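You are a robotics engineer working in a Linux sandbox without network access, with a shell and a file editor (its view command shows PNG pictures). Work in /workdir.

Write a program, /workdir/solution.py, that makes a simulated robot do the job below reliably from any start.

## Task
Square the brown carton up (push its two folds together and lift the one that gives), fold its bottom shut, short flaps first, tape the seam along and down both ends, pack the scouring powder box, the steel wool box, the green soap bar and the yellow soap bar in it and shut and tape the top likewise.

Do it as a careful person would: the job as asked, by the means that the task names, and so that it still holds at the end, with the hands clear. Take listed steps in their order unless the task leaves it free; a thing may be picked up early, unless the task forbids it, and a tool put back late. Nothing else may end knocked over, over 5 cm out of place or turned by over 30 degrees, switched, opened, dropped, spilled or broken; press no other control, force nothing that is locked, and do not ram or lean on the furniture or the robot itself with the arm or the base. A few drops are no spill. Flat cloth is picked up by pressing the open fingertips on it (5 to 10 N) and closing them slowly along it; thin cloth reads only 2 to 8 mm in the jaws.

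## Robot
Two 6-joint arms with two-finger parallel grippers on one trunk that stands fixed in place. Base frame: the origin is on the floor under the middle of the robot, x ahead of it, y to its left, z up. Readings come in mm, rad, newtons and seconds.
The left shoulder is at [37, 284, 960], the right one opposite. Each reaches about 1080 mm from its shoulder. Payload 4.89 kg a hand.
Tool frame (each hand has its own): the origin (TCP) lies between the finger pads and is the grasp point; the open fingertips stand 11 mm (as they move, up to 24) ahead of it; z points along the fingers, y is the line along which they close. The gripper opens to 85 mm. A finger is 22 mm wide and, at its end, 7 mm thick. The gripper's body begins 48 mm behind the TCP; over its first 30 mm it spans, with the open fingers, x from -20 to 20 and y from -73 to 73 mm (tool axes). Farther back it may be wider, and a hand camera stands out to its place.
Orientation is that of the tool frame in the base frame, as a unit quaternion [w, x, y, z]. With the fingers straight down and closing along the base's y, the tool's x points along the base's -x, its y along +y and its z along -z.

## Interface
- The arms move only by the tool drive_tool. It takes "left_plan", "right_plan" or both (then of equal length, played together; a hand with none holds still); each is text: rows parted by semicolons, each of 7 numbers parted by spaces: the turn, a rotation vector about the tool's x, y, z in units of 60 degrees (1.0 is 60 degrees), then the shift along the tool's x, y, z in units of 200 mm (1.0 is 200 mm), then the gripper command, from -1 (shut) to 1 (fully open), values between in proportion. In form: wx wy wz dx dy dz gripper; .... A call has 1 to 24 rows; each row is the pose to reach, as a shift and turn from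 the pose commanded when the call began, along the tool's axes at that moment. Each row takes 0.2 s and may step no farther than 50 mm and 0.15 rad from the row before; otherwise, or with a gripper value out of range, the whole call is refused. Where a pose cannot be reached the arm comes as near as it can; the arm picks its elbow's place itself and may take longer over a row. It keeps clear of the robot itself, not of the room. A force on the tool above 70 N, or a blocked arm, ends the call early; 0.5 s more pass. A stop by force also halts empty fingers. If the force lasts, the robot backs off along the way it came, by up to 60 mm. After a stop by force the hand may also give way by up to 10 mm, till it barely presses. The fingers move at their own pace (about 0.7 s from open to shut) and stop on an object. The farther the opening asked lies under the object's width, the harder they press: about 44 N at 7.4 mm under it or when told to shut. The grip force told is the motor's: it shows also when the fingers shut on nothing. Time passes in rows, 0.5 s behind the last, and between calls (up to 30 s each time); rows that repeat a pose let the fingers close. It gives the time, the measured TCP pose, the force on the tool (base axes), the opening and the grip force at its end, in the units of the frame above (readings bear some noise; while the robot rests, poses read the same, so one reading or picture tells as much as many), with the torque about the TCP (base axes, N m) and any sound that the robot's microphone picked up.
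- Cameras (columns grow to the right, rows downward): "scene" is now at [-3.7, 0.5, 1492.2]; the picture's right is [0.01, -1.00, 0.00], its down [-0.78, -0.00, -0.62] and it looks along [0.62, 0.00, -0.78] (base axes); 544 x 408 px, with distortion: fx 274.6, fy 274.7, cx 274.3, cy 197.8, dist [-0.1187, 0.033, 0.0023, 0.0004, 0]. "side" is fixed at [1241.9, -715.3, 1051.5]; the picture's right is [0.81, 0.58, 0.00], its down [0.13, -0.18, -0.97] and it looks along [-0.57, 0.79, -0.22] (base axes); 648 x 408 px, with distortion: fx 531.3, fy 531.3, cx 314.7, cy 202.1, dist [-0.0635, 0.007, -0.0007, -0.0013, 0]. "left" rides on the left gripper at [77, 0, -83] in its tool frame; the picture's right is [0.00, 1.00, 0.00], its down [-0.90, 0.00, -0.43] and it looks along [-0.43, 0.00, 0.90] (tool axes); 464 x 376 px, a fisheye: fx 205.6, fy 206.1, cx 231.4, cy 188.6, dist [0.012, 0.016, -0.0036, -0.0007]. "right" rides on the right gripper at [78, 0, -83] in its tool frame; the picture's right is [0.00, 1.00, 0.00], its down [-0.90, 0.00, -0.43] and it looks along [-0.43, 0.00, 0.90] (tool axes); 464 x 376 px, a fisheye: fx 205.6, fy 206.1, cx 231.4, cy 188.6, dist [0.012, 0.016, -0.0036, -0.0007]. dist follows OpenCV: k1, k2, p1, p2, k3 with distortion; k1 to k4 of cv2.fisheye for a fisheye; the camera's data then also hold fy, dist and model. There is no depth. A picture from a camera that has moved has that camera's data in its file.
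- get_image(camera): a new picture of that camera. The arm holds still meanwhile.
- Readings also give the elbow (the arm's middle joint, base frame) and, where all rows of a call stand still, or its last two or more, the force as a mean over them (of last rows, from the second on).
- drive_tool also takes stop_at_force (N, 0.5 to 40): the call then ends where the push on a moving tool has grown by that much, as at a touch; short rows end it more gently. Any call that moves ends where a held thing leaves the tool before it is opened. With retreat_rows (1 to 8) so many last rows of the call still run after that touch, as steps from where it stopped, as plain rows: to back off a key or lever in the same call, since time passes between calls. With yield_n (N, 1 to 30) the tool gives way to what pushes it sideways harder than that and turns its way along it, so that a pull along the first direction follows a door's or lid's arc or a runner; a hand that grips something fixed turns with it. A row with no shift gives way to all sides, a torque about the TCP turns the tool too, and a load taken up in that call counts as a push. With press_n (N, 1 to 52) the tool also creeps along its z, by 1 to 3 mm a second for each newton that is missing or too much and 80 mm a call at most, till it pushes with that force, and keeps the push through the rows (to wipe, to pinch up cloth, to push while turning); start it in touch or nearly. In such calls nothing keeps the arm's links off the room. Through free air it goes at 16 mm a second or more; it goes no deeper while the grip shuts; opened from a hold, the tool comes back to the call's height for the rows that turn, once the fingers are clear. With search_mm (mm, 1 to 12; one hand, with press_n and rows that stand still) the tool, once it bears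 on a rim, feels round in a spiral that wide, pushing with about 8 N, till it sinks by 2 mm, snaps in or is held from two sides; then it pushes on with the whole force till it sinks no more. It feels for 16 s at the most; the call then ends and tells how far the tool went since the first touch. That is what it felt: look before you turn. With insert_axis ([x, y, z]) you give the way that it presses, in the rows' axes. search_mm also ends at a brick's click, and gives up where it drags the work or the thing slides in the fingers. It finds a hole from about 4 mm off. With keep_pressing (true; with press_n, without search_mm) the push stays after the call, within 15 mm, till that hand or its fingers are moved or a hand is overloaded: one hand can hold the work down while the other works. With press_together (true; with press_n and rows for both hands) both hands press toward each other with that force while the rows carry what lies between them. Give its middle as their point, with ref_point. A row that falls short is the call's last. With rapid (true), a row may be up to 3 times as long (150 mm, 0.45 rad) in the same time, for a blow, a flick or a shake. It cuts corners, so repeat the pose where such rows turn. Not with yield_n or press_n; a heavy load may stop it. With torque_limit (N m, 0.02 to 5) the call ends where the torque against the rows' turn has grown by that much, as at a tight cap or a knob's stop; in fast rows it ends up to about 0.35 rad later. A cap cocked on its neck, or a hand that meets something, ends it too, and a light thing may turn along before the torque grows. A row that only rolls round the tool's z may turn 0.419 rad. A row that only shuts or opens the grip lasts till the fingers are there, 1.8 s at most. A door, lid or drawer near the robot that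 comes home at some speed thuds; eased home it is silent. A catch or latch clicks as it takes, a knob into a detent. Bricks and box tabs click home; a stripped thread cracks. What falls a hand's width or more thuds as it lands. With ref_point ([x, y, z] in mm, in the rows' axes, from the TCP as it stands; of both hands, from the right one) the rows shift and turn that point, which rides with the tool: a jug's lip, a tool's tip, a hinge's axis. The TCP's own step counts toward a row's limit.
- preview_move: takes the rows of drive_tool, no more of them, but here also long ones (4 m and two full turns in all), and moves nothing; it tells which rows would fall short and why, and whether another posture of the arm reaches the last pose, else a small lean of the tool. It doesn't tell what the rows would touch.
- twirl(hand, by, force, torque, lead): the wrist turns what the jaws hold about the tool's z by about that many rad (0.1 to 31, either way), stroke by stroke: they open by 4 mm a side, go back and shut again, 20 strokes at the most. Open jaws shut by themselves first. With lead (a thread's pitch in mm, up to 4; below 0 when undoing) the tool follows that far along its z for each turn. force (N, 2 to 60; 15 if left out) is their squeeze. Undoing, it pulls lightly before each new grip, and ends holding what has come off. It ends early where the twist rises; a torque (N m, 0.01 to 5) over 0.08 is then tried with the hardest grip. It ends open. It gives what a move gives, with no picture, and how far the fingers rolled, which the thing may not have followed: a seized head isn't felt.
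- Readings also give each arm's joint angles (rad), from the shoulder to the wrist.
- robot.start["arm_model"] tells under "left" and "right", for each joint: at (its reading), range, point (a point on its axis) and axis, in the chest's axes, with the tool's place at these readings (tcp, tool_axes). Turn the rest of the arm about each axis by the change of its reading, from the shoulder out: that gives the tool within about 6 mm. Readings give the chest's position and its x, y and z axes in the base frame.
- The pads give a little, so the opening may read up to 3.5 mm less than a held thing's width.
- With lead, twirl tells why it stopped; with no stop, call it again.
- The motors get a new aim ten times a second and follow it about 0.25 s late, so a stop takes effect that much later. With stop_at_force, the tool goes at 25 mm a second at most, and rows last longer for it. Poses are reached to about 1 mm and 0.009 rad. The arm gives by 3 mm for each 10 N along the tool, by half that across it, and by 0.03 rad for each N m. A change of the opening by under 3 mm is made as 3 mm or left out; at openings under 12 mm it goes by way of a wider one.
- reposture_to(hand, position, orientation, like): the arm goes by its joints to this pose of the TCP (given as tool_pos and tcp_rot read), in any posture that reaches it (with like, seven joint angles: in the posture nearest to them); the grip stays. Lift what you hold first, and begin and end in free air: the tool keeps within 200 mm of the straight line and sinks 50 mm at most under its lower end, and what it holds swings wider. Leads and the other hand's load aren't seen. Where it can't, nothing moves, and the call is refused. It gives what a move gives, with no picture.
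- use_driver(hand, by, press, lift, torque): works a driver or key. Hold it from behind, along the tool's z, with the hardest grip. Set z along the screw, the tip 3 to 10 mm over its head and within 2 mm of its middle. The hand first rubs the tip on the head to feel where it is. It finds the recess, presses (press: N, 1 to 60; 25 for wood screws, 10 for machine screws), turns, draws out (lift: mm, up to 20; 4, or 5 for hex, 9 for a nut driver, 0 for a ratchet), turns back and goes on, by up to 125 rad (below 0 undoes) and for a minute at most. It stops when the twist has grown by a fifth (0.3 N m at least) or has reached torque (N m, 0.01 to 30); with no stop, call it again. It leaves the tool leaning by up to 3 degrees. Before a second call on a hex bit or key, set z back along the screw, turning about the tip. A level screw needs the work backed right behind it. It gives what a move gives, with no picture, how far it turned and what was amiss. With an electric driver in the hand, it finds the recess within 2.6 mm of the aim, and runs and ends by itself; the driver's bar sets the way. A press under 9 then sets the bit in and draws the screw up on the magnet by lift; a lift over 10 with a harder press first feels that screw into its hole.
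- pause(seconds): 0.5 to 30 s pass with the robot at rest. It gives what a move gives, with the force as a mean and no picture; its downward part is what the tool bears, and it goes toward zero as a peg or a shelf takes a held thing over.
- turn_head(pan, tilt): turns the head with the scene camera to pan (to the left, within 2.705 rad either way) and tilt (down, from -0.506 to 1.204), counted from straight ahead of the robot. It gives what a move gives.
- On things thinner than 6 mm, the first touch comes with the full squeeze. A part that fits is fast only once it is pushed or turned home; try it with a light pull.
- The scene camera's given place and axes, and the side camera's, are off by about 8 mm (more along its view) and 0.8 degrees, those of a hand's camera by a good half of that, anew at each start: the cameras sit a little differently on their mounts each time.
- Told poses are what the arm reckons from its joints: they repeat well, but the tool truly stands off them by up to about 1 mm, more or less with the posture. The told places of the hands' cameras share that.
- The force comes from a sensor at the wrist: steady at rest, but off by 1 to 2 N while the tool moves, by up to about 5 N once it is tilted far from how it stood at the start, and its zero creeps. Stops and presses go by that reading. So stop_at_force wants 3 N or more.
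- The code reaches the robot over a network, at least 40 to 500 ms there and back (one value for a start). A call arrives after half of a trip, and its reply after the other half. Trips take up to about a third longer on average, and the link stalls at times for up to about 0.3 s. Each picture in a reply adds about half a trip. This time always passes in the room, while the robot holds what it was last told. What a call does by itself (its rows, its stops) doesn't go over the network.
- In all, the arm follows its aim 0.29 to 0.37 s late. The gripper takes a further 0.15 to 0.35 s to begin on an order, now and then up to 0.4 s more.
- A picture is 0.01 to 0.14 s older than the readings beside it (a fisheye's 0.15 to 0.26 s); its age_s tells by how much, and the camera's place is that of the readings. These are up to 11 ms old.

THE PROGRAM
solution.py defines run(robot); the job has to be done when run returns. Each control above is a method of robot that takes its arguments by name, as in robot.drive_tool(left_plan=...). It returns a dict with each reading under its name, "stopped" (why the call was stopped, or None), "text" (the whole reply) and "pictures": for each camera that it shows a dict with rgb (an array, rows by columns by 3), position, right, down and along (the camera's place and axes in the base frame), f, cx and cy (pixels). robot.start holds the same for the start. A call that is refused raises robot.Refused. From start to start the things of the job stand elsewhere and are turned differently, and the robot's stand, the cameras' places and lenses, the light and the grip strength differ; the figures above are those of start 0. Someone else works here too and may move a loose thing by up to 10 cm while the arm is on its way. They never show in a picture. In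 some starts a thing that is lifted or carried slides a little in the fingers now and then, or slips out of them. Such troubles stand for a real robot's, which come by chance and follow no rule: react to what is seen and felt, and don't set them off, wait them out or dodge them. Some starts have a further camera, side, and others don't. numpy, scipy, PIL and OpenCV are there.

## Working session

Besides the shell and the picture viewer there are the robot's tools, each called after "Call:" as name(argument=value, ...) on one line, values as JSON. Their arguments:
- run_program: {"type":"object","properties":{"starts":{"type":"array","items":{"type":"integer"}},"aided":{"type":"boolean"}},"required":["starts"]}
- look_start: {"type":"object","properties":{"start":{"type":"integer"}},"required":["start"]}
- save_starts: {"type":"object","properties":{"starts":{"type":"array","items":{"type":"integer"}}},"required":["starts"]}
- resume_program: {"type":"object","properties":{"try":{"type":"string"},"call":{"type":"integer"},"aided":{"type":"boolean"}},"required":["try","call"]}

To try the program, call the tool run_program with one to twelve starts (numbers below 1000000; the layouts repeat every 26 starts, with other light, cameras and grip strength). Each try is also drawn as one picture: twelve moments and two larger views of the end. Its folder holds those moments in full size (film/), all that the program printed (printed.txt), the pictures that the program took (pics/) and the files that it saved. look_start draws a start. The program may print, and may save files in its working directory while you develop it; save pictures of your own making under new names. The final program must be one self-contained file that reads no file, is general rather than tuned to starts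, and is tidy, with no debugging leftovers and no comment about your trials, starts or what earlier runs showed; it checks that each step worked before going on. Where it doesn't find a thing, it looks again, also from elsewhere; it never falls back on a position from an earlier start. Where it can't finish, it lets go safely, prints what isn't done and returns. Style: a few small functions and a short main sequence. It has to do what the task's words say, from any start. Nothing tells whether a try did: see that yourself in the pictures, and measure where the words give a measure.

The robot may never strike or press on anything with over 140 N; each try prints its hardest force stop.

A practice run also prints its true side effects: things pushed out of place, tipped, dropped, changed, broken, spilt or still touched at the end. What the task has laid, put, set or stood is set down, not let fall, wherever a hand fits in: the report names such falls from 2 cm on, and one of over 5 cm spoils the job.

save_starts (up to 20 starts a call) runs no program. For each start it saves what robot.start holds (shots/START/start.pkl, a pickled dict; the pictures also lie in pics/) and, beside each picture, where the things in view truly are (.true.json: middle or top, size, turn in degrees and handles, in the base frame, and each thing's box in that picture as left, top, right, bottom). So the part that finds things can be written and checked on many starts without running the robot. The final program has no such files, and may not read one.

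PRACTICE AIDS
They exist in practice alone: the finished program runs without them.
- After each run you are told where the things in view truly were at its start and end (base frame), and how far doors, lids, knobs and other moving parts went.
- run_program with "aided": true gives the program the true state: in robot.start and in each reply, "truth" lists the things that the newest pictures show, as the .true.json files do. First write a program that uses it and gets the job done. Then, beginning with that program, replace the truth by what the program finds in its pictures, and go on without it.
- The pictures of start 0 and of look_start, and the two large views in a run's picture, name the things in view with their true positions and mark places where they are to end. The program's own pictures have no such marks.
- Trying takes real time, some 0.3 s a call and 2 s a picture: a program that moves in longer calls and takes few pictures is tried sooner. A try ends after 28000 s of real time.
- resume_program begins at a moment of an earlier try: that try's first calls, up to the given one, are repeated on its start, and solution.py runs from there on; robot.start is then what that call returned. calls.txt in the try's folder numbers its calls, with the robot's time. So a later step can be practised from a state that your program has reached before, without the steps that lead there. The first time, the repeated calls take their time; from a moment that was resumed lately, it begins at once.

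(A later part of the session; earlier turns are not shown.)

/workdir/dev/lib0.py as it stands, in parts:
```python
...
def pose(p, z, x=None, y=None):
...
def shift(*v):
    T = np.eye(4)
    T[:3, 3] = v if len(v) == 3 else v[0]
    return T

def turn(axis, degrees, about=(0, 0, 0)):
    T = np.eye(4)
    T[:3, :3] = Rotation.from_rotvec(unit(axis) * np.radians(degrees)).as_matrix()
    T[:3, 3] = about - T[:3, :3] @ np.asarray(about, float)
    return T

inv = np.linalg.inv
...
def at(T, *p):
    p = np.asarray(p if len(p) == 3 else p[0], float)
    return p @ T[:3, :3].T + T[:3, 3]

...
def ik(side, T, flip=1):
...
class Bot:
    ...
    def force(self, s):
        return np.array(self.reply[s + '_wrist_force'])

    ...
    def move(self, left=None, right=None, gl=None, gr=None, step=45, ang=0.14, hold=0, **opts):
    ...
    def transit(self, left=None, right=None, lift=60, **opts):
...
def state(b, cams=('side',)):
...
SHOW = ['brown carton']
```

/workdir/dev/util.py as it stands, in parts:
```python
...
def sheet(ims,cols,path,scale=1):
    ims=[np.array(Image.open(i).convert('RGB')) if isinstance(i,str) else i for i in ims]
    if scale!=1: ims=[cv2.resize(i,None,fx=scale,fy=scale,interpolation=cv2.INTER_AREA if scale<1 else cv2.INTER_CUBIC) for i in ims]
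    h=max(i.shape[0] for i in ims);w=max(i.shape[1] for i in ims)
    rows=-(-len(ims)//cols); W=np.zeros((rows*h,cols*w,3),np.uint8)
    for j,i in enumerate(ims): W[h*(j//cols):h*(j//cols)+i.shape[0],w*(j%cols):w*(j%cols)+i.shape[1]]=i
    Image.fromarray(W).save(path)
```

Call:
resume_program(try="010_start10", call=31, aided=true)

```text
start 10: the program ran to its end; ended at 117 s after 20 calls; force stops 0; side effects: carton right is still touched; carton left is still touched; picture: runs/011_start10/film.png
truly, at the start (base frame, mm): brown carton middle [706.0, -158.0, 749.0], turned -83.0 degrees; scouring powder box middle [884.0, 152.0, 770.0], turned -92.0 degrees; brown carton inside top [662.0, -164.0, 826.0], turned -83.0 degrees; steel wool box middle [882.0, 52.0, 769.0], turned -88.0 degrees; green soap bar middle [760.0, 154.0, 766.0], turned -89.0 degrees; yellow soap bar middle [758.0, 54.0, 766.0], turned -94.0 degrees; brown carton back bottom flap middle [636.0, -318.0, 758.0], turned to 0.0 degrees (shut 90.0, open 0.0); brown carton right bottom flap middle [644.0, -352.0, 752.0], turned to -0.0 degrees (shut 90.0, open 0.0); brown carton back wall middle [724.0, -307.0, 758.0], turned to 178.0 degrees (shut 90.0, open 0.0); brown carton front bottom flap middle [618.0, -169.0, 749.0], turned to 0.0 degrees (shut 90.0, open 0.0); brown carton left bottom flap middle [618.0, -134.0, 755.0], turned to 0.0 degrees (shut 90.0, open 0.0); brown carton back top flap middle [813.0, -296.0, 758.0], turned to 0.0 degrees (shut 90.0, open 0.0); brown carton left wall middle [702.0, -123.0, 755.0], turned to 2.0 degrees (shut 90.0, open 0.0); red tape gun middle [817.0, -515.0, 776.0], turned 3.0 degrees; brown carton left top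 flap middle [786.0, -113.0, 755.0], turned to 0.0 degrees (shut 90.0, open 0.0)
truly, at the end (base frame, mm): brown carton middle [704.0, -161.0, 753.0], turned -83.0 degrees; scouring powder box middle [884.0, 152.0, 770.0], turned -92.0 degrees; brown carton inside top [661.0, -167.0, 831.0], turned -83.0 degrees; steel wool box middle [882.0, 52.0, 769.0], turned -88.0 degrees; green soap bar middle [760.0, 154.0, 766.0], turned -89.0 degrees; yellow soap bar middle [758.0, 54.0, 766.0], turned -94.0 degrees; brown carton left wall middle [687.0, -8.0, 818.0], turned to 124.8 degrees (shut 90.0, open 0.0); brown carton right wall middle [713.0, -230.0, 817.0], turned to 124.8 degrees (shut 90.0, open 0.0); brown carton left top flap middle [772.0, 1.0, 817.0], turned to 0.0 degrees (shut 90.0, open 0.0); brown carton left bottom flap middle [603.0, -18.0, 819.0], turned to 0.0 degrees (shut 90.0, open 0.0); brown carton right top flap middle [797.0, -220.0, 815.0], turned to -0.0 degrees (shut 90.0, open 0.0); brown carton right bottom flap middle [628.0, -240.0, 818.0], turned to -0.0 degrees (shut 90.0, open 0.0); brown carton back wall middle [696.0, -77.0, 881.0], turned to 55.2 degrees (shut 90.0, open 0.0); brown carton back top flap middle [784.0, -67.0, 880.0], turned to 0.0 degrees (shut 90.0, open 0.0); brown carton back bottom flap middle [608.0, -87.0, 883.0], turned to 0.0 degrees (shut 90.0, open 0.0); brown carton front top flap middle [792.0, -151.0, 752.0], turned to 0.0 degrees (shut 90.0, open 0.0)
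truly, parts that move: brown carton back bottom flap turns from 90 (shut) to 0 (open) degrees: 0 at the start, 0 to 0 on the way, 0 at the end; brown carton right bottom flap turns from 90 (shut) to 0 (open) degrees: -0 at the start, -0 to -0 on the way, -0 at the end; brown carton back wall turns from 90 (shut) to 0 (open) degrees: 178 at the start, 54.5 to 178 on the way, 55.2 at the end; brown carton front bottom flap turns from 90 (shut) to 0 (open) degrees: 0 at the start, 0 to 0 on the way, 0 at the end; brown carton left bottom flap turns from 90 (shut) to 0 (open) degrees: 0 at the start, 0 to 0 on the way, 0 at the end; brown carton back top flap turns from 90 (shut) to 0 (open) degrees: 0 at the start, 0 to 0 on the way, 0 at the end; brown carton left wall turns from 90 (shut) to 0 (open) degrees: 2 at the start, 2 to 125.5 on the way, 124.8 at the end; brown carton left top flap turns from 90 (shut) to 0 (open) degrees: 0 at the start, 0 to 0 on the way, 0 at the end
t=50.1 n=7 | l p[689. -20. 772.] err[0.  0.5 0. ] 0.002 F[ 1.7  2.8 -2.6] w40.3 | r p[ 724. -303.  905.] err[-0.2  0.2 -1.4] 0.007 F[ 0.  -0.2 -0.9] w40.0  
   STATE carton [704.0, -150.0, 755.0] y-83.0 t3 bawa=99.8 lewa=80.2 riwa=80.2
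t=55.2 n=17 | l p[689. -18. 773.] err[0.2 2.6 0.4] 0.006 F[ 1.2  8.4 -0.8] w40.3 | r p[ 735. -398.  826.] err[-0.1 -1.8 -0.1] 0.006 F[ 1.5 -8.   4.3] w40.0  
   STATE carton [703.0, -148.0, 754.0] y-83.0 t2 bawa=148.7 lewa=31.3 riwa=31.3
t=61.2 n=21 | l p[689. -20. 772.] err[ 0.1  0.5 -0.1] 0.002 F[ 2.2  3.  -2.8] w40.3 | r p[ 719. -264.  910.] err[ 0.1  0.4 -0.8] 0.004 F[-0.1 -1.   0.6] w40.0  
   STATE carton [704.0, -151.0, 754.0] y-83.0 t3 bawa=85.0 lewa=95.0 riwa=95.0
t=88.2 n=21 | l p[689. -19. 772.] err[0.1 2.3 0.3] 0.005 F[ 2.1  8.4 -1. ] w40.3 | r p[ 735. -399.  826.] err[ 0.1 -2.  -0.7] 0.005 F[ 1.9 -8.1  5. ] w40.0  
   STATE carton [704.0, -148.0, 753.0] y-83.0 t2 bawa=148.9 lewa=31.1 riwa=31.1
t=94.1 n=21 | l p[689. -20. 772.] err[ 0.1  0.6 -0.1] 0.002 F[ 2.5  2.4 -2.7] w40.3 | r p[ 718. -264.  910.] err[-0.6  0.6 -0.7] 0.006 F[ 0.9 -0.4 -0.1] w40.0  
   STATE carton [704.0, -151.0, 754.0] y-83.0 t3 bawa=84.8 lewa=95.2 riwa=95.2
t=98.0 n=11 | l p[689. -18. 770.] err[-0.2  0.  -0.1] 0.006 F[ 3.2  1.5 -1.6] w40.3 | r p[ 710. -193.  890.] err[-0.   1.2 -1.1] 0.002 F[ 0.4  0.3 -0.2] w40.0  
   STATE carton [704.0, -151.0, 758.0] y-83.0 t5 bawa=54.5 lewa=125.5 riwa=125.5
t=104.5 n=24 | l p[689. -21. 772.] err[-0.2  0.4  0. ] 0.001 F[ 1.5  1.1 -1.7] w40.3 | r p[ 733. -382.  852.] err[-0.8  0.5 -2.3] 0.004 F[ 0.1  0.5 -0.7] w40.0  
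t=106.4 n=4 | l p[689. -21. 772.] err[-0.2  0.3  0. ] 0.001 F[ 1.4  1.1 -1.5] w40.3 | r p[ 734. -391.  836.] err[-0.6  0.5 -2. ] 0.004 F[ 0.4  0.5 -0.1] w40.0  
   STATE carton [704.0, -154.0, 749.0] y-83.0 t0 lewa=69.1 riwa=69.1
t=112.1 n=20 | l p[689. -20. 772.] err[-0.2  0.5  0. ] 0.002 F[ 1.2  1.4 -1.6] w40.3 | r p[ 718. -264.  910.] err[-0.6  0.2 -1.4] 0.007 F[ 0.6  0.  -0.2] w40.0  
   STATE carton [704.0, -155.0, 749.0] y-83.0 t0 bawa=86.3 lewa=93.7 riwa=93.7
t=116.0 n=11 | l p[688. -16. 771.] err[-0.4  1.9  1.1] 0.008 F[ 3.   5.8 -0.2] w40.3 | r p[ 711. -194.  890.] err[ 0.2 -0.6 -1.5] 0.007 F[ 1.1 -4.  -0.8] w40.0  
   STATE carton [704.0, -161.0, 753.0] y-83.0 t1 bawa=55.2 lewa=124.8 riwa=124.8
```

```bash
cd /workdir
cat > dev/e3.py <<'E'
SHOW[:] = ['red tape gun']
def run(robot):
    b = Bot(robot)
    g = b.T['red tape gun']
    G = shift(g['centre']) @ turn(Z, g['yaw'])
    t = np.radians(30)
    H = pose((-58, -19, 0), (np.sin(t), 0, -np.cos(t)), x=(-1, 0, 0))
    b.transit(right=G @ H, gr=60)
    b.move(gr=0)
    print(b.reply['right_gripper_force'])
    state(b, ('right',))
    b.move(right=shift(0, 0, 150) @ G @ H, step=25, hold=2)
    print(b.reply['right_moment'])
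    state(b, ('right',))
    W = pose((850, -720, 747), (-1, 0, 0), y=(0, 0, 1))
    def P(s, h, beta): return W @ shift(-s, 12 + h, 0) @ turn(Z, -beta) @ shift(-141.5, 50.5, 0) @ H
    b.transit(right=P(0, 40, 60), lift=30, hold=2)
    print(b.reply['right_moment'])
    state(b, ('right','side'))
    print(b.T['red tape gun'], (b.aim['right'] @ inv(H))[:3,3], at(b.aim['right'] @ inv(H), -93,-18,0))
    b.move(right=P(0, -20, 60), stop_at_force=4, step=3)
    h0 = at(inv(W) @ b.aim['right'] @ inv(H), 141.5, -50.5, 0)[1] - 12; print('h0', h0)
    b.move(right=P(0, h0 - 5, 60), hold=2)
    for s in (10, 30, 70, 150):
        b.move(right=P(s, h0 - 5, 60), step=8, hold=2)
        print(b.reply['right_moment'])
    state(b, ('right','side','scene'))
    print([t for n, t in b.T.items() if 'tape' in n])
E
cat dev/lib0.py dev/e3.py > solution.py
```

```text
(no output)
```

Call:
run_program(starts=[10], aided=true)

```text
start 10: the program ran to its end; ended at 36 s after 18 calls; force stops 0; side effects: tape gun is still touched; picture: runs/012_start10/film.png
truly, at the start (base frame, mm): brown carton middle [706.0, -158.0, 749.0], turned -83.0 degrees; scouring powder box middle [884.0, 152.0, 770.0], turned -92.0 degrees; brown carton inside top [662.0, -164.0, 826.0], turned -83.0 degrees; steel wool box middle [882.0, 52.0, 769.0], turned -88.0 degrees; green soap bar middle [760.0, 154.0, 766.0], turned -89.0 degrees; yellow soap bar middle [758.0, 54.0, 766.0], turned -94.0 degrees; brown carton back bottom flap middle [636.0, -318.0, 758.0], turned to 0.0 degrees (shut 90.0, open 0.0); brown carton right bottom flap middle [644.0, -352.0, 752.0], turned to -0.0 degrees (shut 90.0, open 0.0); brown carton back wall middle [724.0, -307.0, 758.0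], turned to 178.0 degrees (shut 90.0, open 0.0); brown carton front bottom flap middle [618.0, -169.0, 749.0], turned to 0.0 degrees (shut 90.0, open 0.0); brown carton left bottom flap middle [618.0, -134.0, 755.0], turned to 0.0 degrees (shut 90.0, open 0.0); brown carton back top flap middle [813.0, -296.0, 758.0], turned to 0.0 degrees (shut 90.0, open 0.0); brown carton left wall middle [702.0, -123.0, 755.0], turned to 2.0 degrees (shut 90.0, open 0.0); red tape gun middle [817.0, -515.0, 776.0], turned 3.0 degrees; brown carton left top flap middle [786.0, -113.0, 755.0], turned to 0.0 degrees (shut 90.0, open 0.0)
truly, at the end (base frame, mm): brown carton middle [706.0, -158.0, 749.0], turned -83.0 degrees; scouring powder box middle [884.0, 152.0, 770.0], turned -92.0 degrees; brown carton inside top [662.0, -164.0, 826.0], turned -83.0 degrees; steel wool box middle [882.0, 52.0, 769.0], turned -88.0 degrees; green soap bar middle [760.0, 154.0, 766.0], turned -89.0 degrees; yellow soap bar middle [758.0, 54.0, 766.0], turned -94.0 degrees; red tape gun middle [856.0, -545.0, 907.0], turned -71.0 degrees; brown carton right top flap middle [813.0, -332.0, 752.0], turned to -0.0 degrees (shut 90.0, open 0.0); brown carton back top flap middle [813.0, -296.0, 758.0], turned to 0.0 degrees (shut 90.0, open 0.0); brown carton back wall middle [724.0, -307.0, 758.0], turned to 178.0 degrees (shut 90.0, open 0.0); brown carton right bottom flap middle [644.0, -352.0, 752.0], turned to -0.0 degrees (shut 90.0, open 0.0); brown carton back bottom flap middle [636.0, -318.0, 758.0], turned to 0.0 degrees (shut 90.0, open 0.0); carton leaflet middle [1130.0, -326.0, 880.0], turned -94.0 degrees; orange t-shirt middle [1154.0, -706.0, 775.0], its own corners (two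 of the hem, then the upper outer ends) [[1123.0, -723.0, 752.0], [1151.0, -727.0, 749.0], [1216.0, -794.0, 748.0], [1131.0, -610.0, 749.0]], the middle of its top edge [1199.0, -693.0, 750.0], 22% lying open; brown carton left top flap middle [786.0, -113.0, 755.0], turned to 0.0 degrees (shut 90.0, open 0.0); brown carton left wall middle [702.0, -123.0, 755.0], turned to 2.0 degrees (shut 90.0, open 0.0)
truly, parts that move: brown carton back bottom flap turns from 90 (shut) to 0 (open) degrees: 0 at the start, 0 to 0 on the way, 0 at the end; brown carton right bottom flap turns from 90 (shut) to 0 (open) degrees: -0 at the start, -0 to -0 on the way, -0 at the end; brown carton back wall turns from 90 (shut) to 0 (open) degrees: 178 at the start, 178 to 178 on the way, 178 at the end; brown carton front bottom flap turns from 90 (shut) to 0 (open) degrees: 0 at the start, 0 to 0 on the way, 0 at the end; brown carton left bottom flap turns from 90 (shut) to 0 (open) degrees: 0 at the start, 0 to 0 on the way, 0 at the end; brown carton back top flap turns from 90 (shut) to 0 (open) degrees: 0 at the start, 0 to 0 on the way, 0 at the end; brown carton left wall turns from 90 (shut) to 0 (open) degrees: 2 at the start, 2 to 2 on the way, 2 at the end; brown carton left top flap turns from 90 (shut) to 0 (open) degrees: 0 at the start, 0 to 0 on the way, 0 at the end
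t=4.1 n=16 | r p[ 760. -537.  776.] err[-0.3  0.1  0.3] 0.003 F[ 0.   0.3 -0.3] w60.3  
t=6.0 n=1 | r p[ 760. -537.  776.] err[-0.4  0.2  0.3] 0.003 F[-0.2  0.9  0. ] w21.8  
26.8
   STATE bawa=178.0 lewa=2.0 riwa=2.0 pe gun [818.0, -516.0, 776.0] y4.0 t0
t=9.3 n=8 | r p[ 760. -537.  926.] err[ 0.   0.  -0.3] 0.004 F[-0.5  0.6 -4.8] w21.8  
[-0.18, 0.26, -0.07]
   STATE bawa=178.0 riwa=2.0 pe gun [820.0, -516.0, 918.0] y3.0 t10
t=15.8 n=24 | r p[ 848. -644. 1015.] err[-0.  -0.6  0.1] 0.013 F[-1.   1.5 -6.1] w21.8  
t=17.6 n=4 | r p[ 850. -648.  987.] err[-0.3 -0.3 -0.1] 0.003 F[-0.9  0.9 -5.9] w21.8  
[0.14, -0.17, -0.11]
   STATE bawa=178.0 pe gun [857.0, -694.0, 943.0] y-70.0 t99
{'name': 'red tape gun', 'centre': [857.0, -694.0, 943.0], 'size': [307.0, 125.0, 58.0], 'yaw': -70.0, 'tilt': 99, 'foot_top_z': [777.0, 1109.0], 'handles': [[841.0, -633.0, 1014.0]]} [ 850.   -692.98  946.79] [ 850.   -630.9  1018.33]
t=22.8 n=20 | r p[ 850. -647.  951.] err[ 0.4  0.3 23.9] 0.009 F[-0.9  1.  -3.6] w21.8 stopped in row 15 (right hand): touch 
h0 4.334007801736533
t=24.4 n=3 | r p[ 849. -648.  951.] err[-0.8 -0.1  3.9] 0.012 F[-0.8  2.4  4. ] w21.8  
t=26.3 n=4 | r p[ 849. -638.  950.] err[-1.1 -0.8  3.3] 0.022 F[-0.7  0.3  2.3] w21.8  
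[-0.71, -0.34, -0.17]
t=28.4 n=5 | r p[ 849. -619.  950.] err[-0.8 -1.3  3.1] 0.022 F[-1.4  0.1  2.4] w21.8  
[-0.73, -0.41, -0.15]
t=30.9 n=7 | r p[ 849. -578.  950.] err[-0.9 -0.9  3.6] 0.018 F[-1.4  0.4  2.4] w21.8  
[-0.63, -0.17, -0.18]
t=34.4 n=12 | r p[ 849. -499.  950.] err[-1.1 -1.1  3.5] 0.016 F[-1.  -0.4  1.6] w21.8  
[-0.52, -0.24, -0.08]
   STATE bawa=178.0 lewa=2.0 pe gun [856.0, -545.0, 907.0] y-71.0 t98
[{'name': 'red tape gun', 'centre': [856.0, -545.0, 907.0], 'size': [307.0, 125.0, 58.0], 'yaw': -71.0, 'tilt': 98, 'foot_top_z': [741.0, 1073.0], 'handles': [[840.0, -483.0, 977.0]]}]
```

```bash
cd /workdir; cat > dev/show.py <<'E'
import sys; sys.path.insert(0,'/workdir/dev')
from util import *
# usage: show.py run cols scale sel...   sel: cam:idx (idx python index or slice)
run=sys.argv[1]
if run=='last': run=sorted(glob.glob('/workdir/runs/*'))[-1]
else: run=sorted(glob.glob(f'/workdir/runs/{run}*'))[-1]
ims=[]
for s in sys.argv[4:]:
    cam,idx=s.split(':',1); crop=None
    if '@' in idx: idx,crop=idx.split('@'); crop=list(map(int,crop.split(',')))
    fs=sorted(glob.glob(f'{run}/film/*.png')) if cam=='film' else sorted(glob.glob(f'{run}/pics/*_{cam}.png'),key=lambda f:int(f.split('/')[-1].split('_')[0]))
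    r=eval(f'fs[{idx}]'); r=r if isinstance(r,list) else [r]
    for f in r:
        im=np.array(Image.open(f).convert('RGB'))
        if crop: im=im[crop[1]:crop[3],crop[0]:crop[2]].copy()
        im=cv2.resize(im,None,fx=float(sys.argv[3]),fy=float(sys.argv[3]),interpolation=cv2.INTER_AREA if float(sys.argv[3])<1 else cv2.INTER_CUBIC)
        cv2.putText(im,f.split('/')[-1][:-4],(3,12),0,0.4,(0,255,255),1); ims.append(im)
sheet(ims,int(sys.argv[2]),'/workdir/tmp/a.png')
E
python3 dev/show.py last 3 0.9 right:-1 side:-1 scene:-1
```

```text
(no output)
```

View /workdir/tmp/a.png

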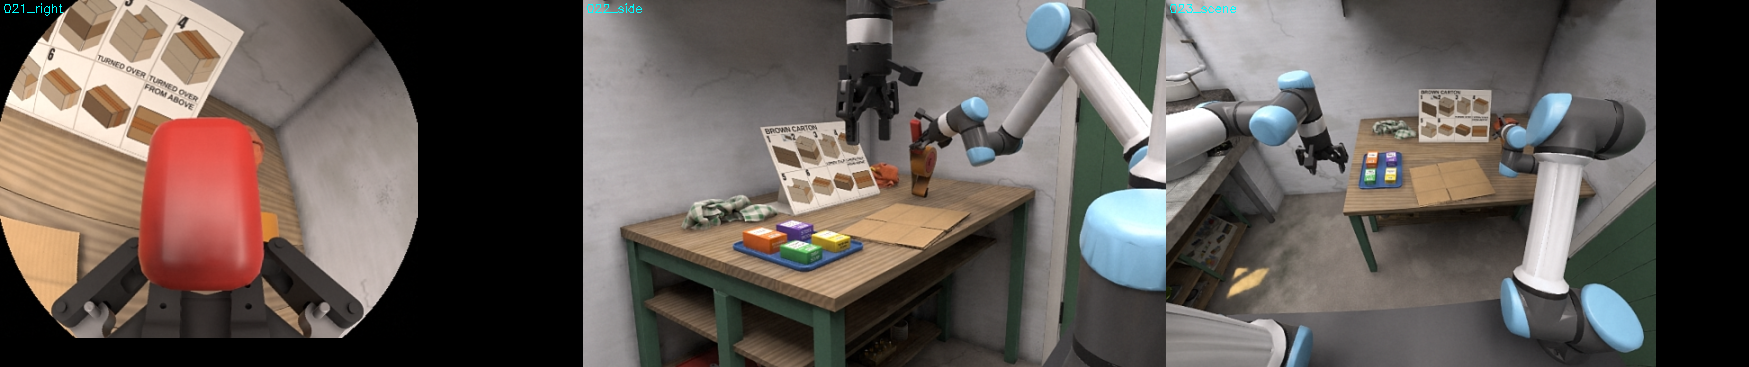

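```bash
cd /workdir; python3 dev/show.py last 2 4 side:-2:@280,100,470,260
```

```text
(no output)
```

View /workdir/tmp/a.png

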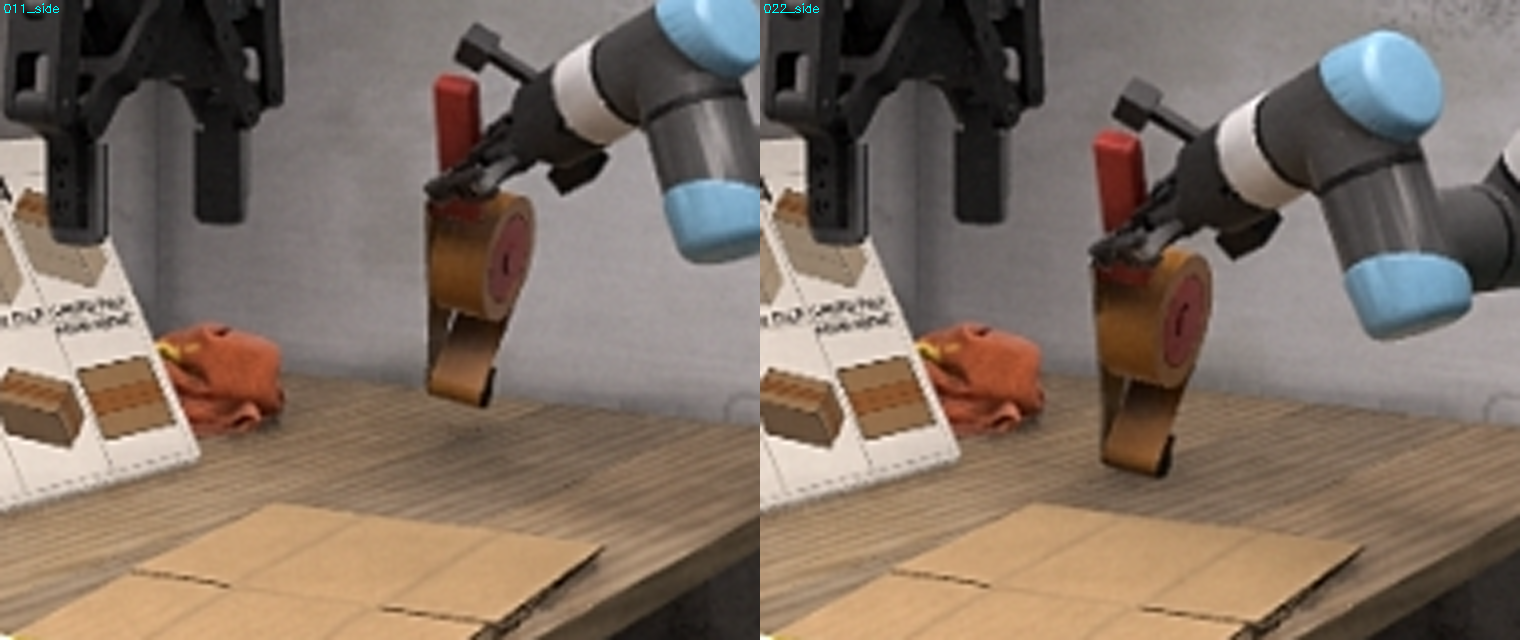

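```bash
cd /workdir; cat > dev/e3.py <<'E'
SHOW[:] = ['red tape gun']
def run(robot):
    b = Bot(robot)
    print(b.reply['right_gripper_force'])
    t = np.radians(30)
    H = turn(Y, -9, (-58,-19,0)) @ pose((-58, -19, 0), (np.sin(t), 0, -np.cos(t)), x=(-1, 0, 0))
    W = pose((850, -720, 747), (-1, 0, 0), y=(0, 0, 1))
    def P(s, h, beta): return W @ shift(-s, 12 + h, 0) @ turn(Z, -beta) @ shift(-141.5, 50.5, 0) @ H
    b.move(right=[shift(0,0,30)@b.aim['right'], P(0, 20, 60)])
    state(b)
    b.move(right=P(0, -20, 60), stop_at_force=4, step=3)
    h0 = at(inv(W) @ b.aim['right'] @ inv(H), 141.5, -50.5, 0)[1] - 12; print('h0', h0)
    b.move(right=P(0, h0 - 7, 60), hold=2)
    for s in (10, 30, 70, 150):
        b.move(right=P(s, h0 - 7, 60), step=8, hold=2)
        print(b.reply['right_moment'])
    state(b)
    print([t for n, t in b.T.items() if 'tape' in n])
E
cat dev/lib0.py dev/e3.py > solution.py
```

```text
(no output)
```

Call:
resume_program(try="012_start10", call=18, aided=true)

```text
start 10: the program ran to its end; ended at 53 s after 9 calls; force stops 0; side effects: tape gun is still touched; picture: runs/013_start10/film.png
truly, at the start (base frame, mm): brown carton middle [706.0, -158.0, 749.0], turned -83.0 degrees; scouring powder box middle [884.0, 152.0, 770.0], turned -92.0 degrees; brown carton inside top [662.0, -164.0, 826.0], turned -83.0 degrees; steel wool box middle [882.0, 52.0, 769.0], turned -88.0 degrees; green soap bar middle [760.0, 154.0, 766.0], turned -89.0 degrees; yellow soap bar middle [758.0, 54.0, 766.0], turned -94.0 degrees; brown carton back bottom flap middle [636.0, -318.0, 758.0], turned to 0.0 degrees (shut 90.0, open 0.0); brown carton right bottom flap middle [644.0, -352.0, 752.0], turned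 to -0.0 degrees (shut 90.0, open 0.0); brown carton back wall middle [724.0, -307.0, 758.0], turned to 178.0 degrees (shut 90.0, open 0.0); brown carton front bottom flap middle [618.0, -169.0, 749.0], turned to 0.0 degrees (shut 90.0, open 0.0); brown carton left bottom flap middle [618.0, -134.0, 755.0], turned to 0.0 degrees (shut 90.0, open 0.0); brown carton back top flap middle [813.0, -296.0, 758.0], turned to 0.0 degrees (shut 90.0, open 0.0); brown carton left wall middle [702.0, -123.0, 755.0], turned to 2.0 degrees (shut 90.0, open 0.0); red tape gun middle [817.0, -515.0, 776.0], turned 3.0 degrees; brown carton left top flap middle [786.0, -113.0, 755.0], turned to 0.0 degrees (shut 90.0, open 0.0)
truly, at the end (base frame, mm): brown carton middle [706.0, -158.0, 749.0], turned -83.0 degrees; scouring powder box middle [884.0, 152.0, 770.0], turned -92.0 degrees; brown carton inside top [662.0, -164.0, 826.0], turned -83.0 degrees; steel wool box middle [882.0, 52.0, 769.0], turned -88.0 degrees; green soap bar middle [760.0, 154.0, 766.0], turned -89.0 degrees; yellow soap bar middle [758.0, 54.0, 766.0], turned -94.0 degrees; red tape gun middle [848.0, -545.0, 906.0], turned -89.0 degrees; brown carton right top flap middle [813.0, -332.0, 752.0], turned to -0.0 degrees (shut 90.0, open 0.0); brown carton back top flap middle [813.0, -296.0, 758.0], turned to 0.0 degrees (shut 90.0, open 0.0); brown carton back wall middle [724.0, -307.0, 758.0], turned to 178.0 degrees (shut 90.0, open 0.0); brown carton right bottom flap middle [644.0, -352.0, 752.0], turned to -0.0 degrees (shut 90.0, open 0.0); brown carton back bottom flap middle [636.0, -318.0, 758.0], turned to 0.0 degrees (shut 90.0, open 0.0); carton leaflet middle [1130.0, -326.0, 880.0],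 turned -94.0 degrees; orange t-shirt middle [1154.0, -706.0, 775.0], its own corners (two of the hem, then the upper outer ends) [[1123.0, -723.0, 752.0], [1151.0, -727.0, 749.0], [1216.0, -794.0, 748.0], [1131.0, -610.0, 749.0]], the middle of its top edge [1199.0, -693.0, 750.0], 22% lying open; brown carton left top flap middle [786.0, -113.0, 755.0], turned to 0.0 degrees (shut 90.0, open 0.0); brown carton left wall middle [702.0, -123.0, 755.0], turned to 2.0 degrees (shut 90.0, open 0.0)
truly, parts that move: brown carton back bottom flap turns from 90 (shut) to 0 (open) degrees: 0 at the start, 0 to 0 on the way, 0 at the end; brown carton right bottom flap turns from 90 (shut) to 0 (open) degrees: -0 at the start, -0 to -0 on the way, -0 at the end; brown carton back wall turns from 90 (shut) to 0 (open) degrees: 178 at the start, 178 to 178 on the way, 178 at the end; brown carton front bottom flap turns from 90 (shut) to 0 (open) degrees: 0 at the start, 0 to 0 on the way, 0 at the end; brown carton left bottom flap turns from 90 (shut) to 0 (open) degrees: 0 at the start, 0 to 0 on the way, 0 at the end; brown carton back top flap turns from 90 (shut) to 0 (open) degrees: 0 at the start, 0 to 0 on the way, 0 at the end; brown carton left wall turns from 90 (shut) to 0 (open) degrees: 2 at the start, 2 to 2 on the way, 2 at the end; brown carton left top flap turns from 90 (shut) to 0 (open) degrees: 0 at the start, 0 to 0 on the way, 0 at the end
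26.2
t=38.3 n=5 | r p[ 851. -647.  961.] err[ 0.8  0.1 -6.8] 0.021 F[-0.6  2.1 -6. ] w21.8  
   STATE bawa=178.0 pe gun [849.0, -692.0, 915.0] y-88.0 t90
t=41.0 n=14 | r p[ 851. -647.  953.] err[ 0.7  0.1 25.1] 0.017 F[-0.4  0.9 -4. ] w21.8 stopped in row 6 (right hand): touch 
h0 4.096450454292949
t=42.7 n=3 | r p[ 850. -647.  950.] err[-0.4  0.5  5.9] 0.018 F[-0.4  2.5  4.9] w21.8  
t=44.6 n=4 | r p[ 850. -638.  949.] err[ 0.4 -0.6  4.3] 0.024 F[-0.1 -0.1  3. ] w21.8  
[-0.81, -0.05, -0.1]
t=46.7 n=5 | r p[ 850. -618.  949.] err[-0.1  0.   4.7] 0.022 F[-1.   0.4  1.7] w21.8  
[-0.76, -0.18, -0.11]
t=49.2 n=7 | r p[ 850. -578.  949.] err[-0.4 -0.6  4.6] 0.020 F[-1.2  0.6  1.4] w21.8  
[-0.68, -0.18, -0.16]
t=52.6 n=12 | r p[ 850. -498.  949.] err[ 0.2 -0.3  4.6] 0.020 F[-0.3  0.1  2.2] w21.8  
[-0.73, -0.13, -0.09]
   STATE bawa=178.0 lewa=2.0 pe gun [848.0, -545.0, 906.0] y-89.0 t90
[{'name': 'red tape gun', 'centre': [848.0, -545.0, 906.0], 'size': [307.0, 125.0, 58.0], 'yaw': -89.0, 'tilt': 90, 'foot_top_z': [743.0, 1069.0], 'handles': [[847.0, -481.0, 976.0]]}]
```

```bash
cd /workdir; python3 dev/show.py last 2 4 side:-2:@280,120,470,240
```

```text
(no output)
```

View /workdir/tmp/a.png

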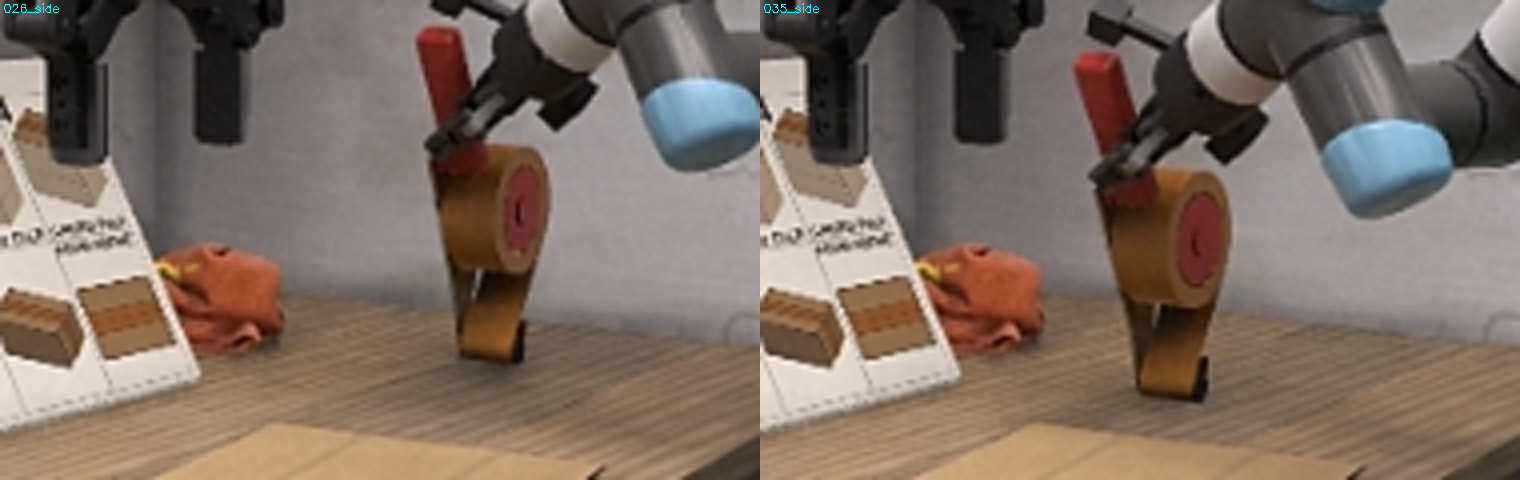

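```bash
cd /workdir; cat > dev/e3.py <<'E'
SHOW[:] = ['red tape gun', 'brown carton']
def run(robot):
    b = Bot(robot)
    t = np.radians(30)
    H = turn(Y, -9, (-58,-19,0)) @ pose((-58, -19, 0), (np.sin(t), 0, -np.cos(t)), x=(-1, 0, 0))
    W = pose((740, -390, 759), (-1, 0, 0), y=(0, 0, 1))
    def P(s, h, beta): return W @ shift(-s, 12 + h, 0) @ turn(Z, -beta) @ shift(-141.5, 50.5, 0) @ H
    L = pose((697, -80, 765), (0, -1, -1), x=(0, -1, 1)) @ shift(11, 0, -21)
    b.transit(left=L, gl=40)
    b.move(left=shift(0,0,-30)@L, stop_at_force=8, step=3)
    b.move(left=shift(0,0,-4)@b.aim['left'])
    b.move(right=[shift(0,0,40)@b.aim['right'], P(0, 20, 60)])
    for beta in (60, 120, 25):
        b.move(right=[shift(0,0,25)@b.aim['right'], P(0, 20, beta)])
        b.move(right=P(0, -20, beta), stop_at_force=4, step=3)
        h0 = at(inv(W) @ b.aim['right'] @ inv(H), 141.5, -50.5, 0)[1] - 12; print('h0', h0)
        b.move(right=P(0, h0 - 7, beta), hold=2)
        for s in (10, 30, 80):
            b.move(right=P(s, h0 - 7, beta), step=8, hold=2)
        state(b)
        if b.force('right')[1] < -1.5: break
    print([t for n, t in b.T.items() if 'tape' in n])
E
cat dev/lib0.py dev/e3.py > solution.py
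```

```text
(no output)
```

Call:
resume_program(try="013_start10", call=27, aided=true)

```text
start 10: the program crashed; ended at 81 s after 12 calls; force stops 0; side effects: carton left is still touched; tape gun is still touched; picture: runs/014_start10/film.png
truly, at the start (base frame, mm): brown carton middle [706.0, -158.0, 749.0], turned -83.0 degrees; scouring powder box middle [884.0, 152.0, 770.0], turned -92.0 degrees; brown carton inside top [662.0, -164.0, 826.0], turned -83.0 degrees; steel wool box middle [882.0, 52.0, 769.0], turned -88.0 degrees; green soap bar middle [760.0, 154.0, 766.0], turned -89.0 degrees; yellow soap bar middle [758.0, 54.0, 766.0], turned -94.0 degrees; brown carton back bottom flap middle [636.0, -318.0, 758.0], turned to 0.0 degrees (shut 90.0, open 0.0); brown carton right bottom flap middle [644.0, -352.0, 752.0], turned to -0.0 degrees (shut 90.0, open 0.0); brown carton back wall middle [724.0, -307.0, 758.0], turned to 178.0 degrees (shut 90.0, open 0.0); brown carton front bottom flap middle [618.0, -169.0, 749.0], turned to 0.0 degrees (shut 90.0, open 0.0); brown carton left bottom flap middle [618.0, -134.0, 755.0], turned to 0.0 degrees (shut 90.0, open 0.0); brown carton back top flap middle [813.0, -296.0, 758.0], turned to 0.0 degrees (shut 90.0, open 0.0); brown carton left wall middle [702.0, -123.0, 755.0], turned to 2.0 degrees (shut 90.0, open 0.0); red tape gun middle [817.0, -515.0, 776.0], turned 3.0 degrees; brown carton left top flap middle [786.0, -113.0, 755.0], turned to 0.0 degrees (shut 90.0, open 0.0)
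truly, at the end (base frame, mm): brown carton middle [706.0, -158.0, 749.0], turned -83.0 degrees; scouring powder box middle [884.0, 152.0, 770.0], turned -92.0 degrees; brown carton inside top [662.0, -164.0, 826.0], turned -83.0 degrees; steel wool box middle [882.0, 52.0, 769.0], turned -88.0 degrees; green soap bar middle [760.0, 154.0, 766.0], turned -89.0 degrees; yellow soap bar middle [758.0, 54.0, 766.0], turned -94.0 degrees; brown carton left wall middle [702.0, -124.0, 755.0], turned to 2.0 degrees (shut 90.0, open 0.0); red tape gun middle [734.0, -467.0, 890.0], turned 94.0 degrees; brown carton left top flap middle [787.0, -113.0, 755.0], turned to 0.0 degrees (shut 90.0, open 0.0); brown carton left bottom flap middle [618.0, -134.0, 755.0], turned to 0.0 degrees (shut 90.0, open 0.0); brown carton front top flap middle [795.0, -148.0, 749.0], turned to 0.0 degrees (shut 90.0, open 0.0); brown carton front bottom flap middle [618.0, -169.0, 749.0], turned to 0.0 degrees (shut 90.0, open 0.0); blue tray middle [821.0, 103.0, 754.0], turned -91.0 degrees; brown carton back wall middle [724.0, -307.0, 758.0], turned to 178.0 degrees (shut 90.0, open 0.0); brown carton right bottom flap middle [644.0, -352.0, 752.0], turned to -0.0 degrees (shut 90.0, open 0.0); brown carton back top flap middle [813.0, -297.0, 758.0], turned to 0.0 degrees (shut 90.0, open 0.0)
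truly, parts that move: brown carton back bottom flap turns from 90 (shut) to 0 (open) degrees: 0 at the start, 0 to 0 on the way, 0 at the end; brown carton right bottom flap turns from 90 (shut) to 0 (open) degrees: -0 at the start, -0 to -0 on the way, -0 at the end; brown carton back wall turns from 90 (shut) to 0 (open) degrees: 178 at the start, 178 to 178 on the way, 178 at the end; brown carton front bottom flap turns from 90 (shut) to 0 (open) degrees: 0 at the start, 0 to 0 on the way, 0 at the end; brown carton left bottom flap turns from 90 (shut) to 0 (open) degrees: 0 at the start, 0 to 0 on the way, 0 at the end; brown carton back top flap turns from 90 (shut) to 0 (open) degrees: 0 at the start, 0 to 0 on the way, 0 at the end; brown carton left wall turns from 90 (shut) to 0 (open) degrees: 2 at the start, 2 to 2 on the way, 2 at the end; brown carton left top flap turns from 90 (shut) to 0 (open) degrees: 0 at the start, 0 to 0 on the way, 0 at the end
t=58.7 n=22 | l p[697. -73. 787.] err[ 0.3  0.3 -0.3] 0.005 F[3.  1.6 0. ] w40.3  
t=60.9 n=10 | l p[697. -72. 779.] err[-0.2  0.5 21.3] 0.004 F[3.  1.2 0.8] w40.3 stopped in row 6 (left hand): touch 
t=62.1 n=1 | l p[697. -72. 778.] err[0.1 0.  3.6] 0.006 F[1.4 1.8 7.7] w40.3  
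t=64.5 n=6 | r p[ 740. -318.  980.] err[ 0.2 -0.5  0.9] 0.006 F[-0.7  1.4 -6. ] w21.8  
t=66.0 n=2 | r p[ 740. -317.  980.] err[-0.2  0.7  0.1] 0.006 F[-0.1  0.9 -5.6] w21.8  
t=68.5 n=14 | r p[ 740. -318.  964.] err[ 0.4  0.  24.4] 0.003 F[-0.4  1.  -4. ] w21.8 stopped in row 8 (right hand): touch 
h0 4.311992563476366
t=70.2 n=3 | r p[ 740. -316.  960.] err[-0.4  1.1  3.6] 0.016 F[0.  1.9 4.1] w21.8  
t=72.0 n=4 | r p[ 740. -307.  960.] err[0.  0.3 3.3] 0.027 F[-0.5  0.1  3.3] w21.8  
t=74.1 n=5 | r p[ 740. -287.  960.] err[-0.1  0.5  3.6] 0.027 F[-0.7  0.1  3.3] w21.8  
t=77.0 n=9 | r p[ 740. -238.  961.] err[-0.1 -0.1  4. ] 0.028 F[-0.7 -0.1  3.5] w21.8  
   STATE carton [706.0, -158.0, 749.0] y-83.0 t0 bawa=178.0 lewa=2.0 pe gun [737.0, -285.0, 918.0] y-90.0 t90
t=80.5 n=9 | r p[ 738. -472.  953.] err[-1.5 45.   5.4] 0.186 F[-1.2  1.1 -4.5] w21.8  {'right hand out of reach, approached as far as the arm can': 'row 8 (row 8: joint 6 at its end (1 is at the shoulder); short by 10.0 mm and 0.052 rad)'}
Traceback (most recent call last):
  File "solution.py", line 192, in run
    b.move(right=[shift(0,0,25)@b.aim['right'], P(0, 20, beta)])
    ~~~~~~^^^^^^^^^^^^^^^^^^^^^^^^^^^^^^^^^^^^^^^^^^^^^^^^^^^^^^
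  File "solution.py", line 147, in move
    r = self.send({s: v[i:i + 24] for s, v in rows.items()}, **opts)
  File "solution.py", line 127, in send
    assert not any('out of reach' in k for k in r), 'reach'
           ^^^^^^^^^^^^^^^^^^^^^^^^^^^^^^^^^^^^^^^
AssertionError: reach
```

```bash
cd /workdir; python3 dev/show.py last 3 2.5 side::@280,100,480,300
```

```text
(no output)
```

View /workdir/tmp/a.png

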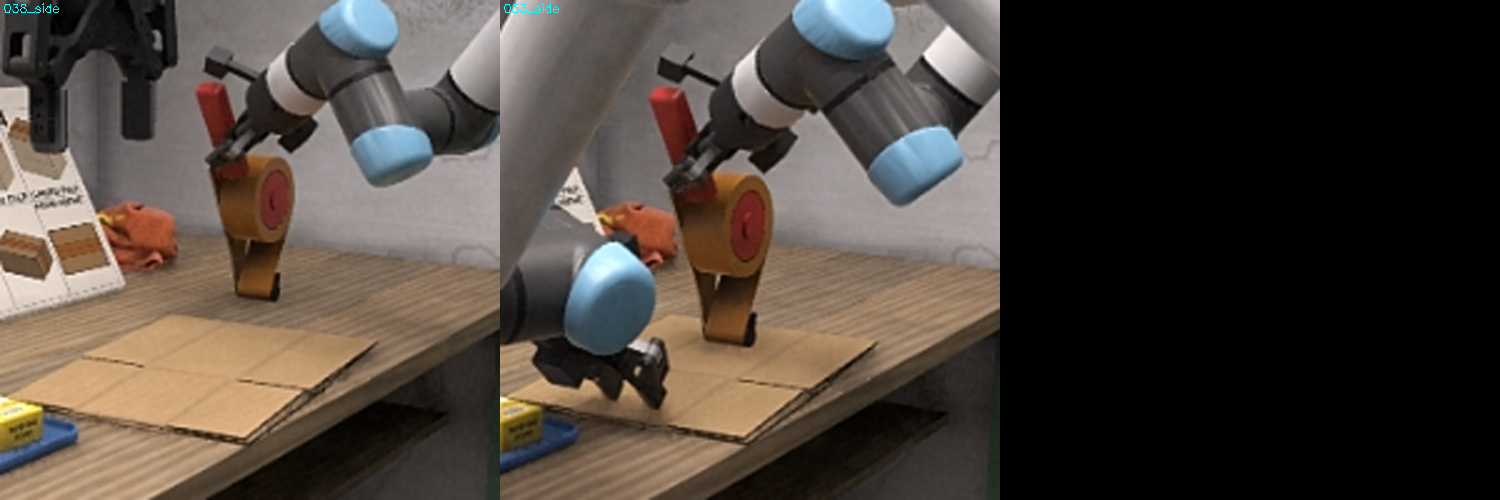

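```bash
cd /workdir
cat > dev/e3.py <<'E'
SHOW[:] = ['red tape gun']
def run(robot):
    b = Bot(robot)
    t = np.radians(30)
    H = turn(Y, -9, (-58,-19,0)) @ pose((-62, -19, 0), (np.sin(t), 0, -np.cos(t)), x=(-1, 0, 0))
    def P(s, h, beta): return W @ shift(-s, 12 + h, 0) @ turn(Z, -beta) @ shift(-141.5, 50.5, 0) @ H
    for beta, d, x, yaw in ((90, 14, 740, 20), (130, 10, 770, 50), (20, 12, 770, 50), (45, 12, 620, 7)):
        W = shift(x, -390, 759) @ turn(Z, yaw) @ pose((0,0,0), (-1, 0, 0), y=(0, 0, 1))
        print(beta, ik('right', P(0,20,beta)))
        b.transit(right=P(0, 10, beta), lift=20)
        b.move(right=P(0, - d, beta), step=5, hold=5)
        for s in (20, 70):
            b.move(right=P(s, - d, beta), step=8, hold=2)
        state(b)
    b.move(right=P(70, 40, beta), step=8, hold=2)
    state(b)
    print([t for n, t in b.T.items() if 'tape' in n])
E
cat dev/lib0.py dev/e3.py > solution.py; tail -3 runs/014_start10/calls.txt
```

```text
37 77.0 s drive_tool
38 77.4 s get_image
39 80.5 s drive_tool
```

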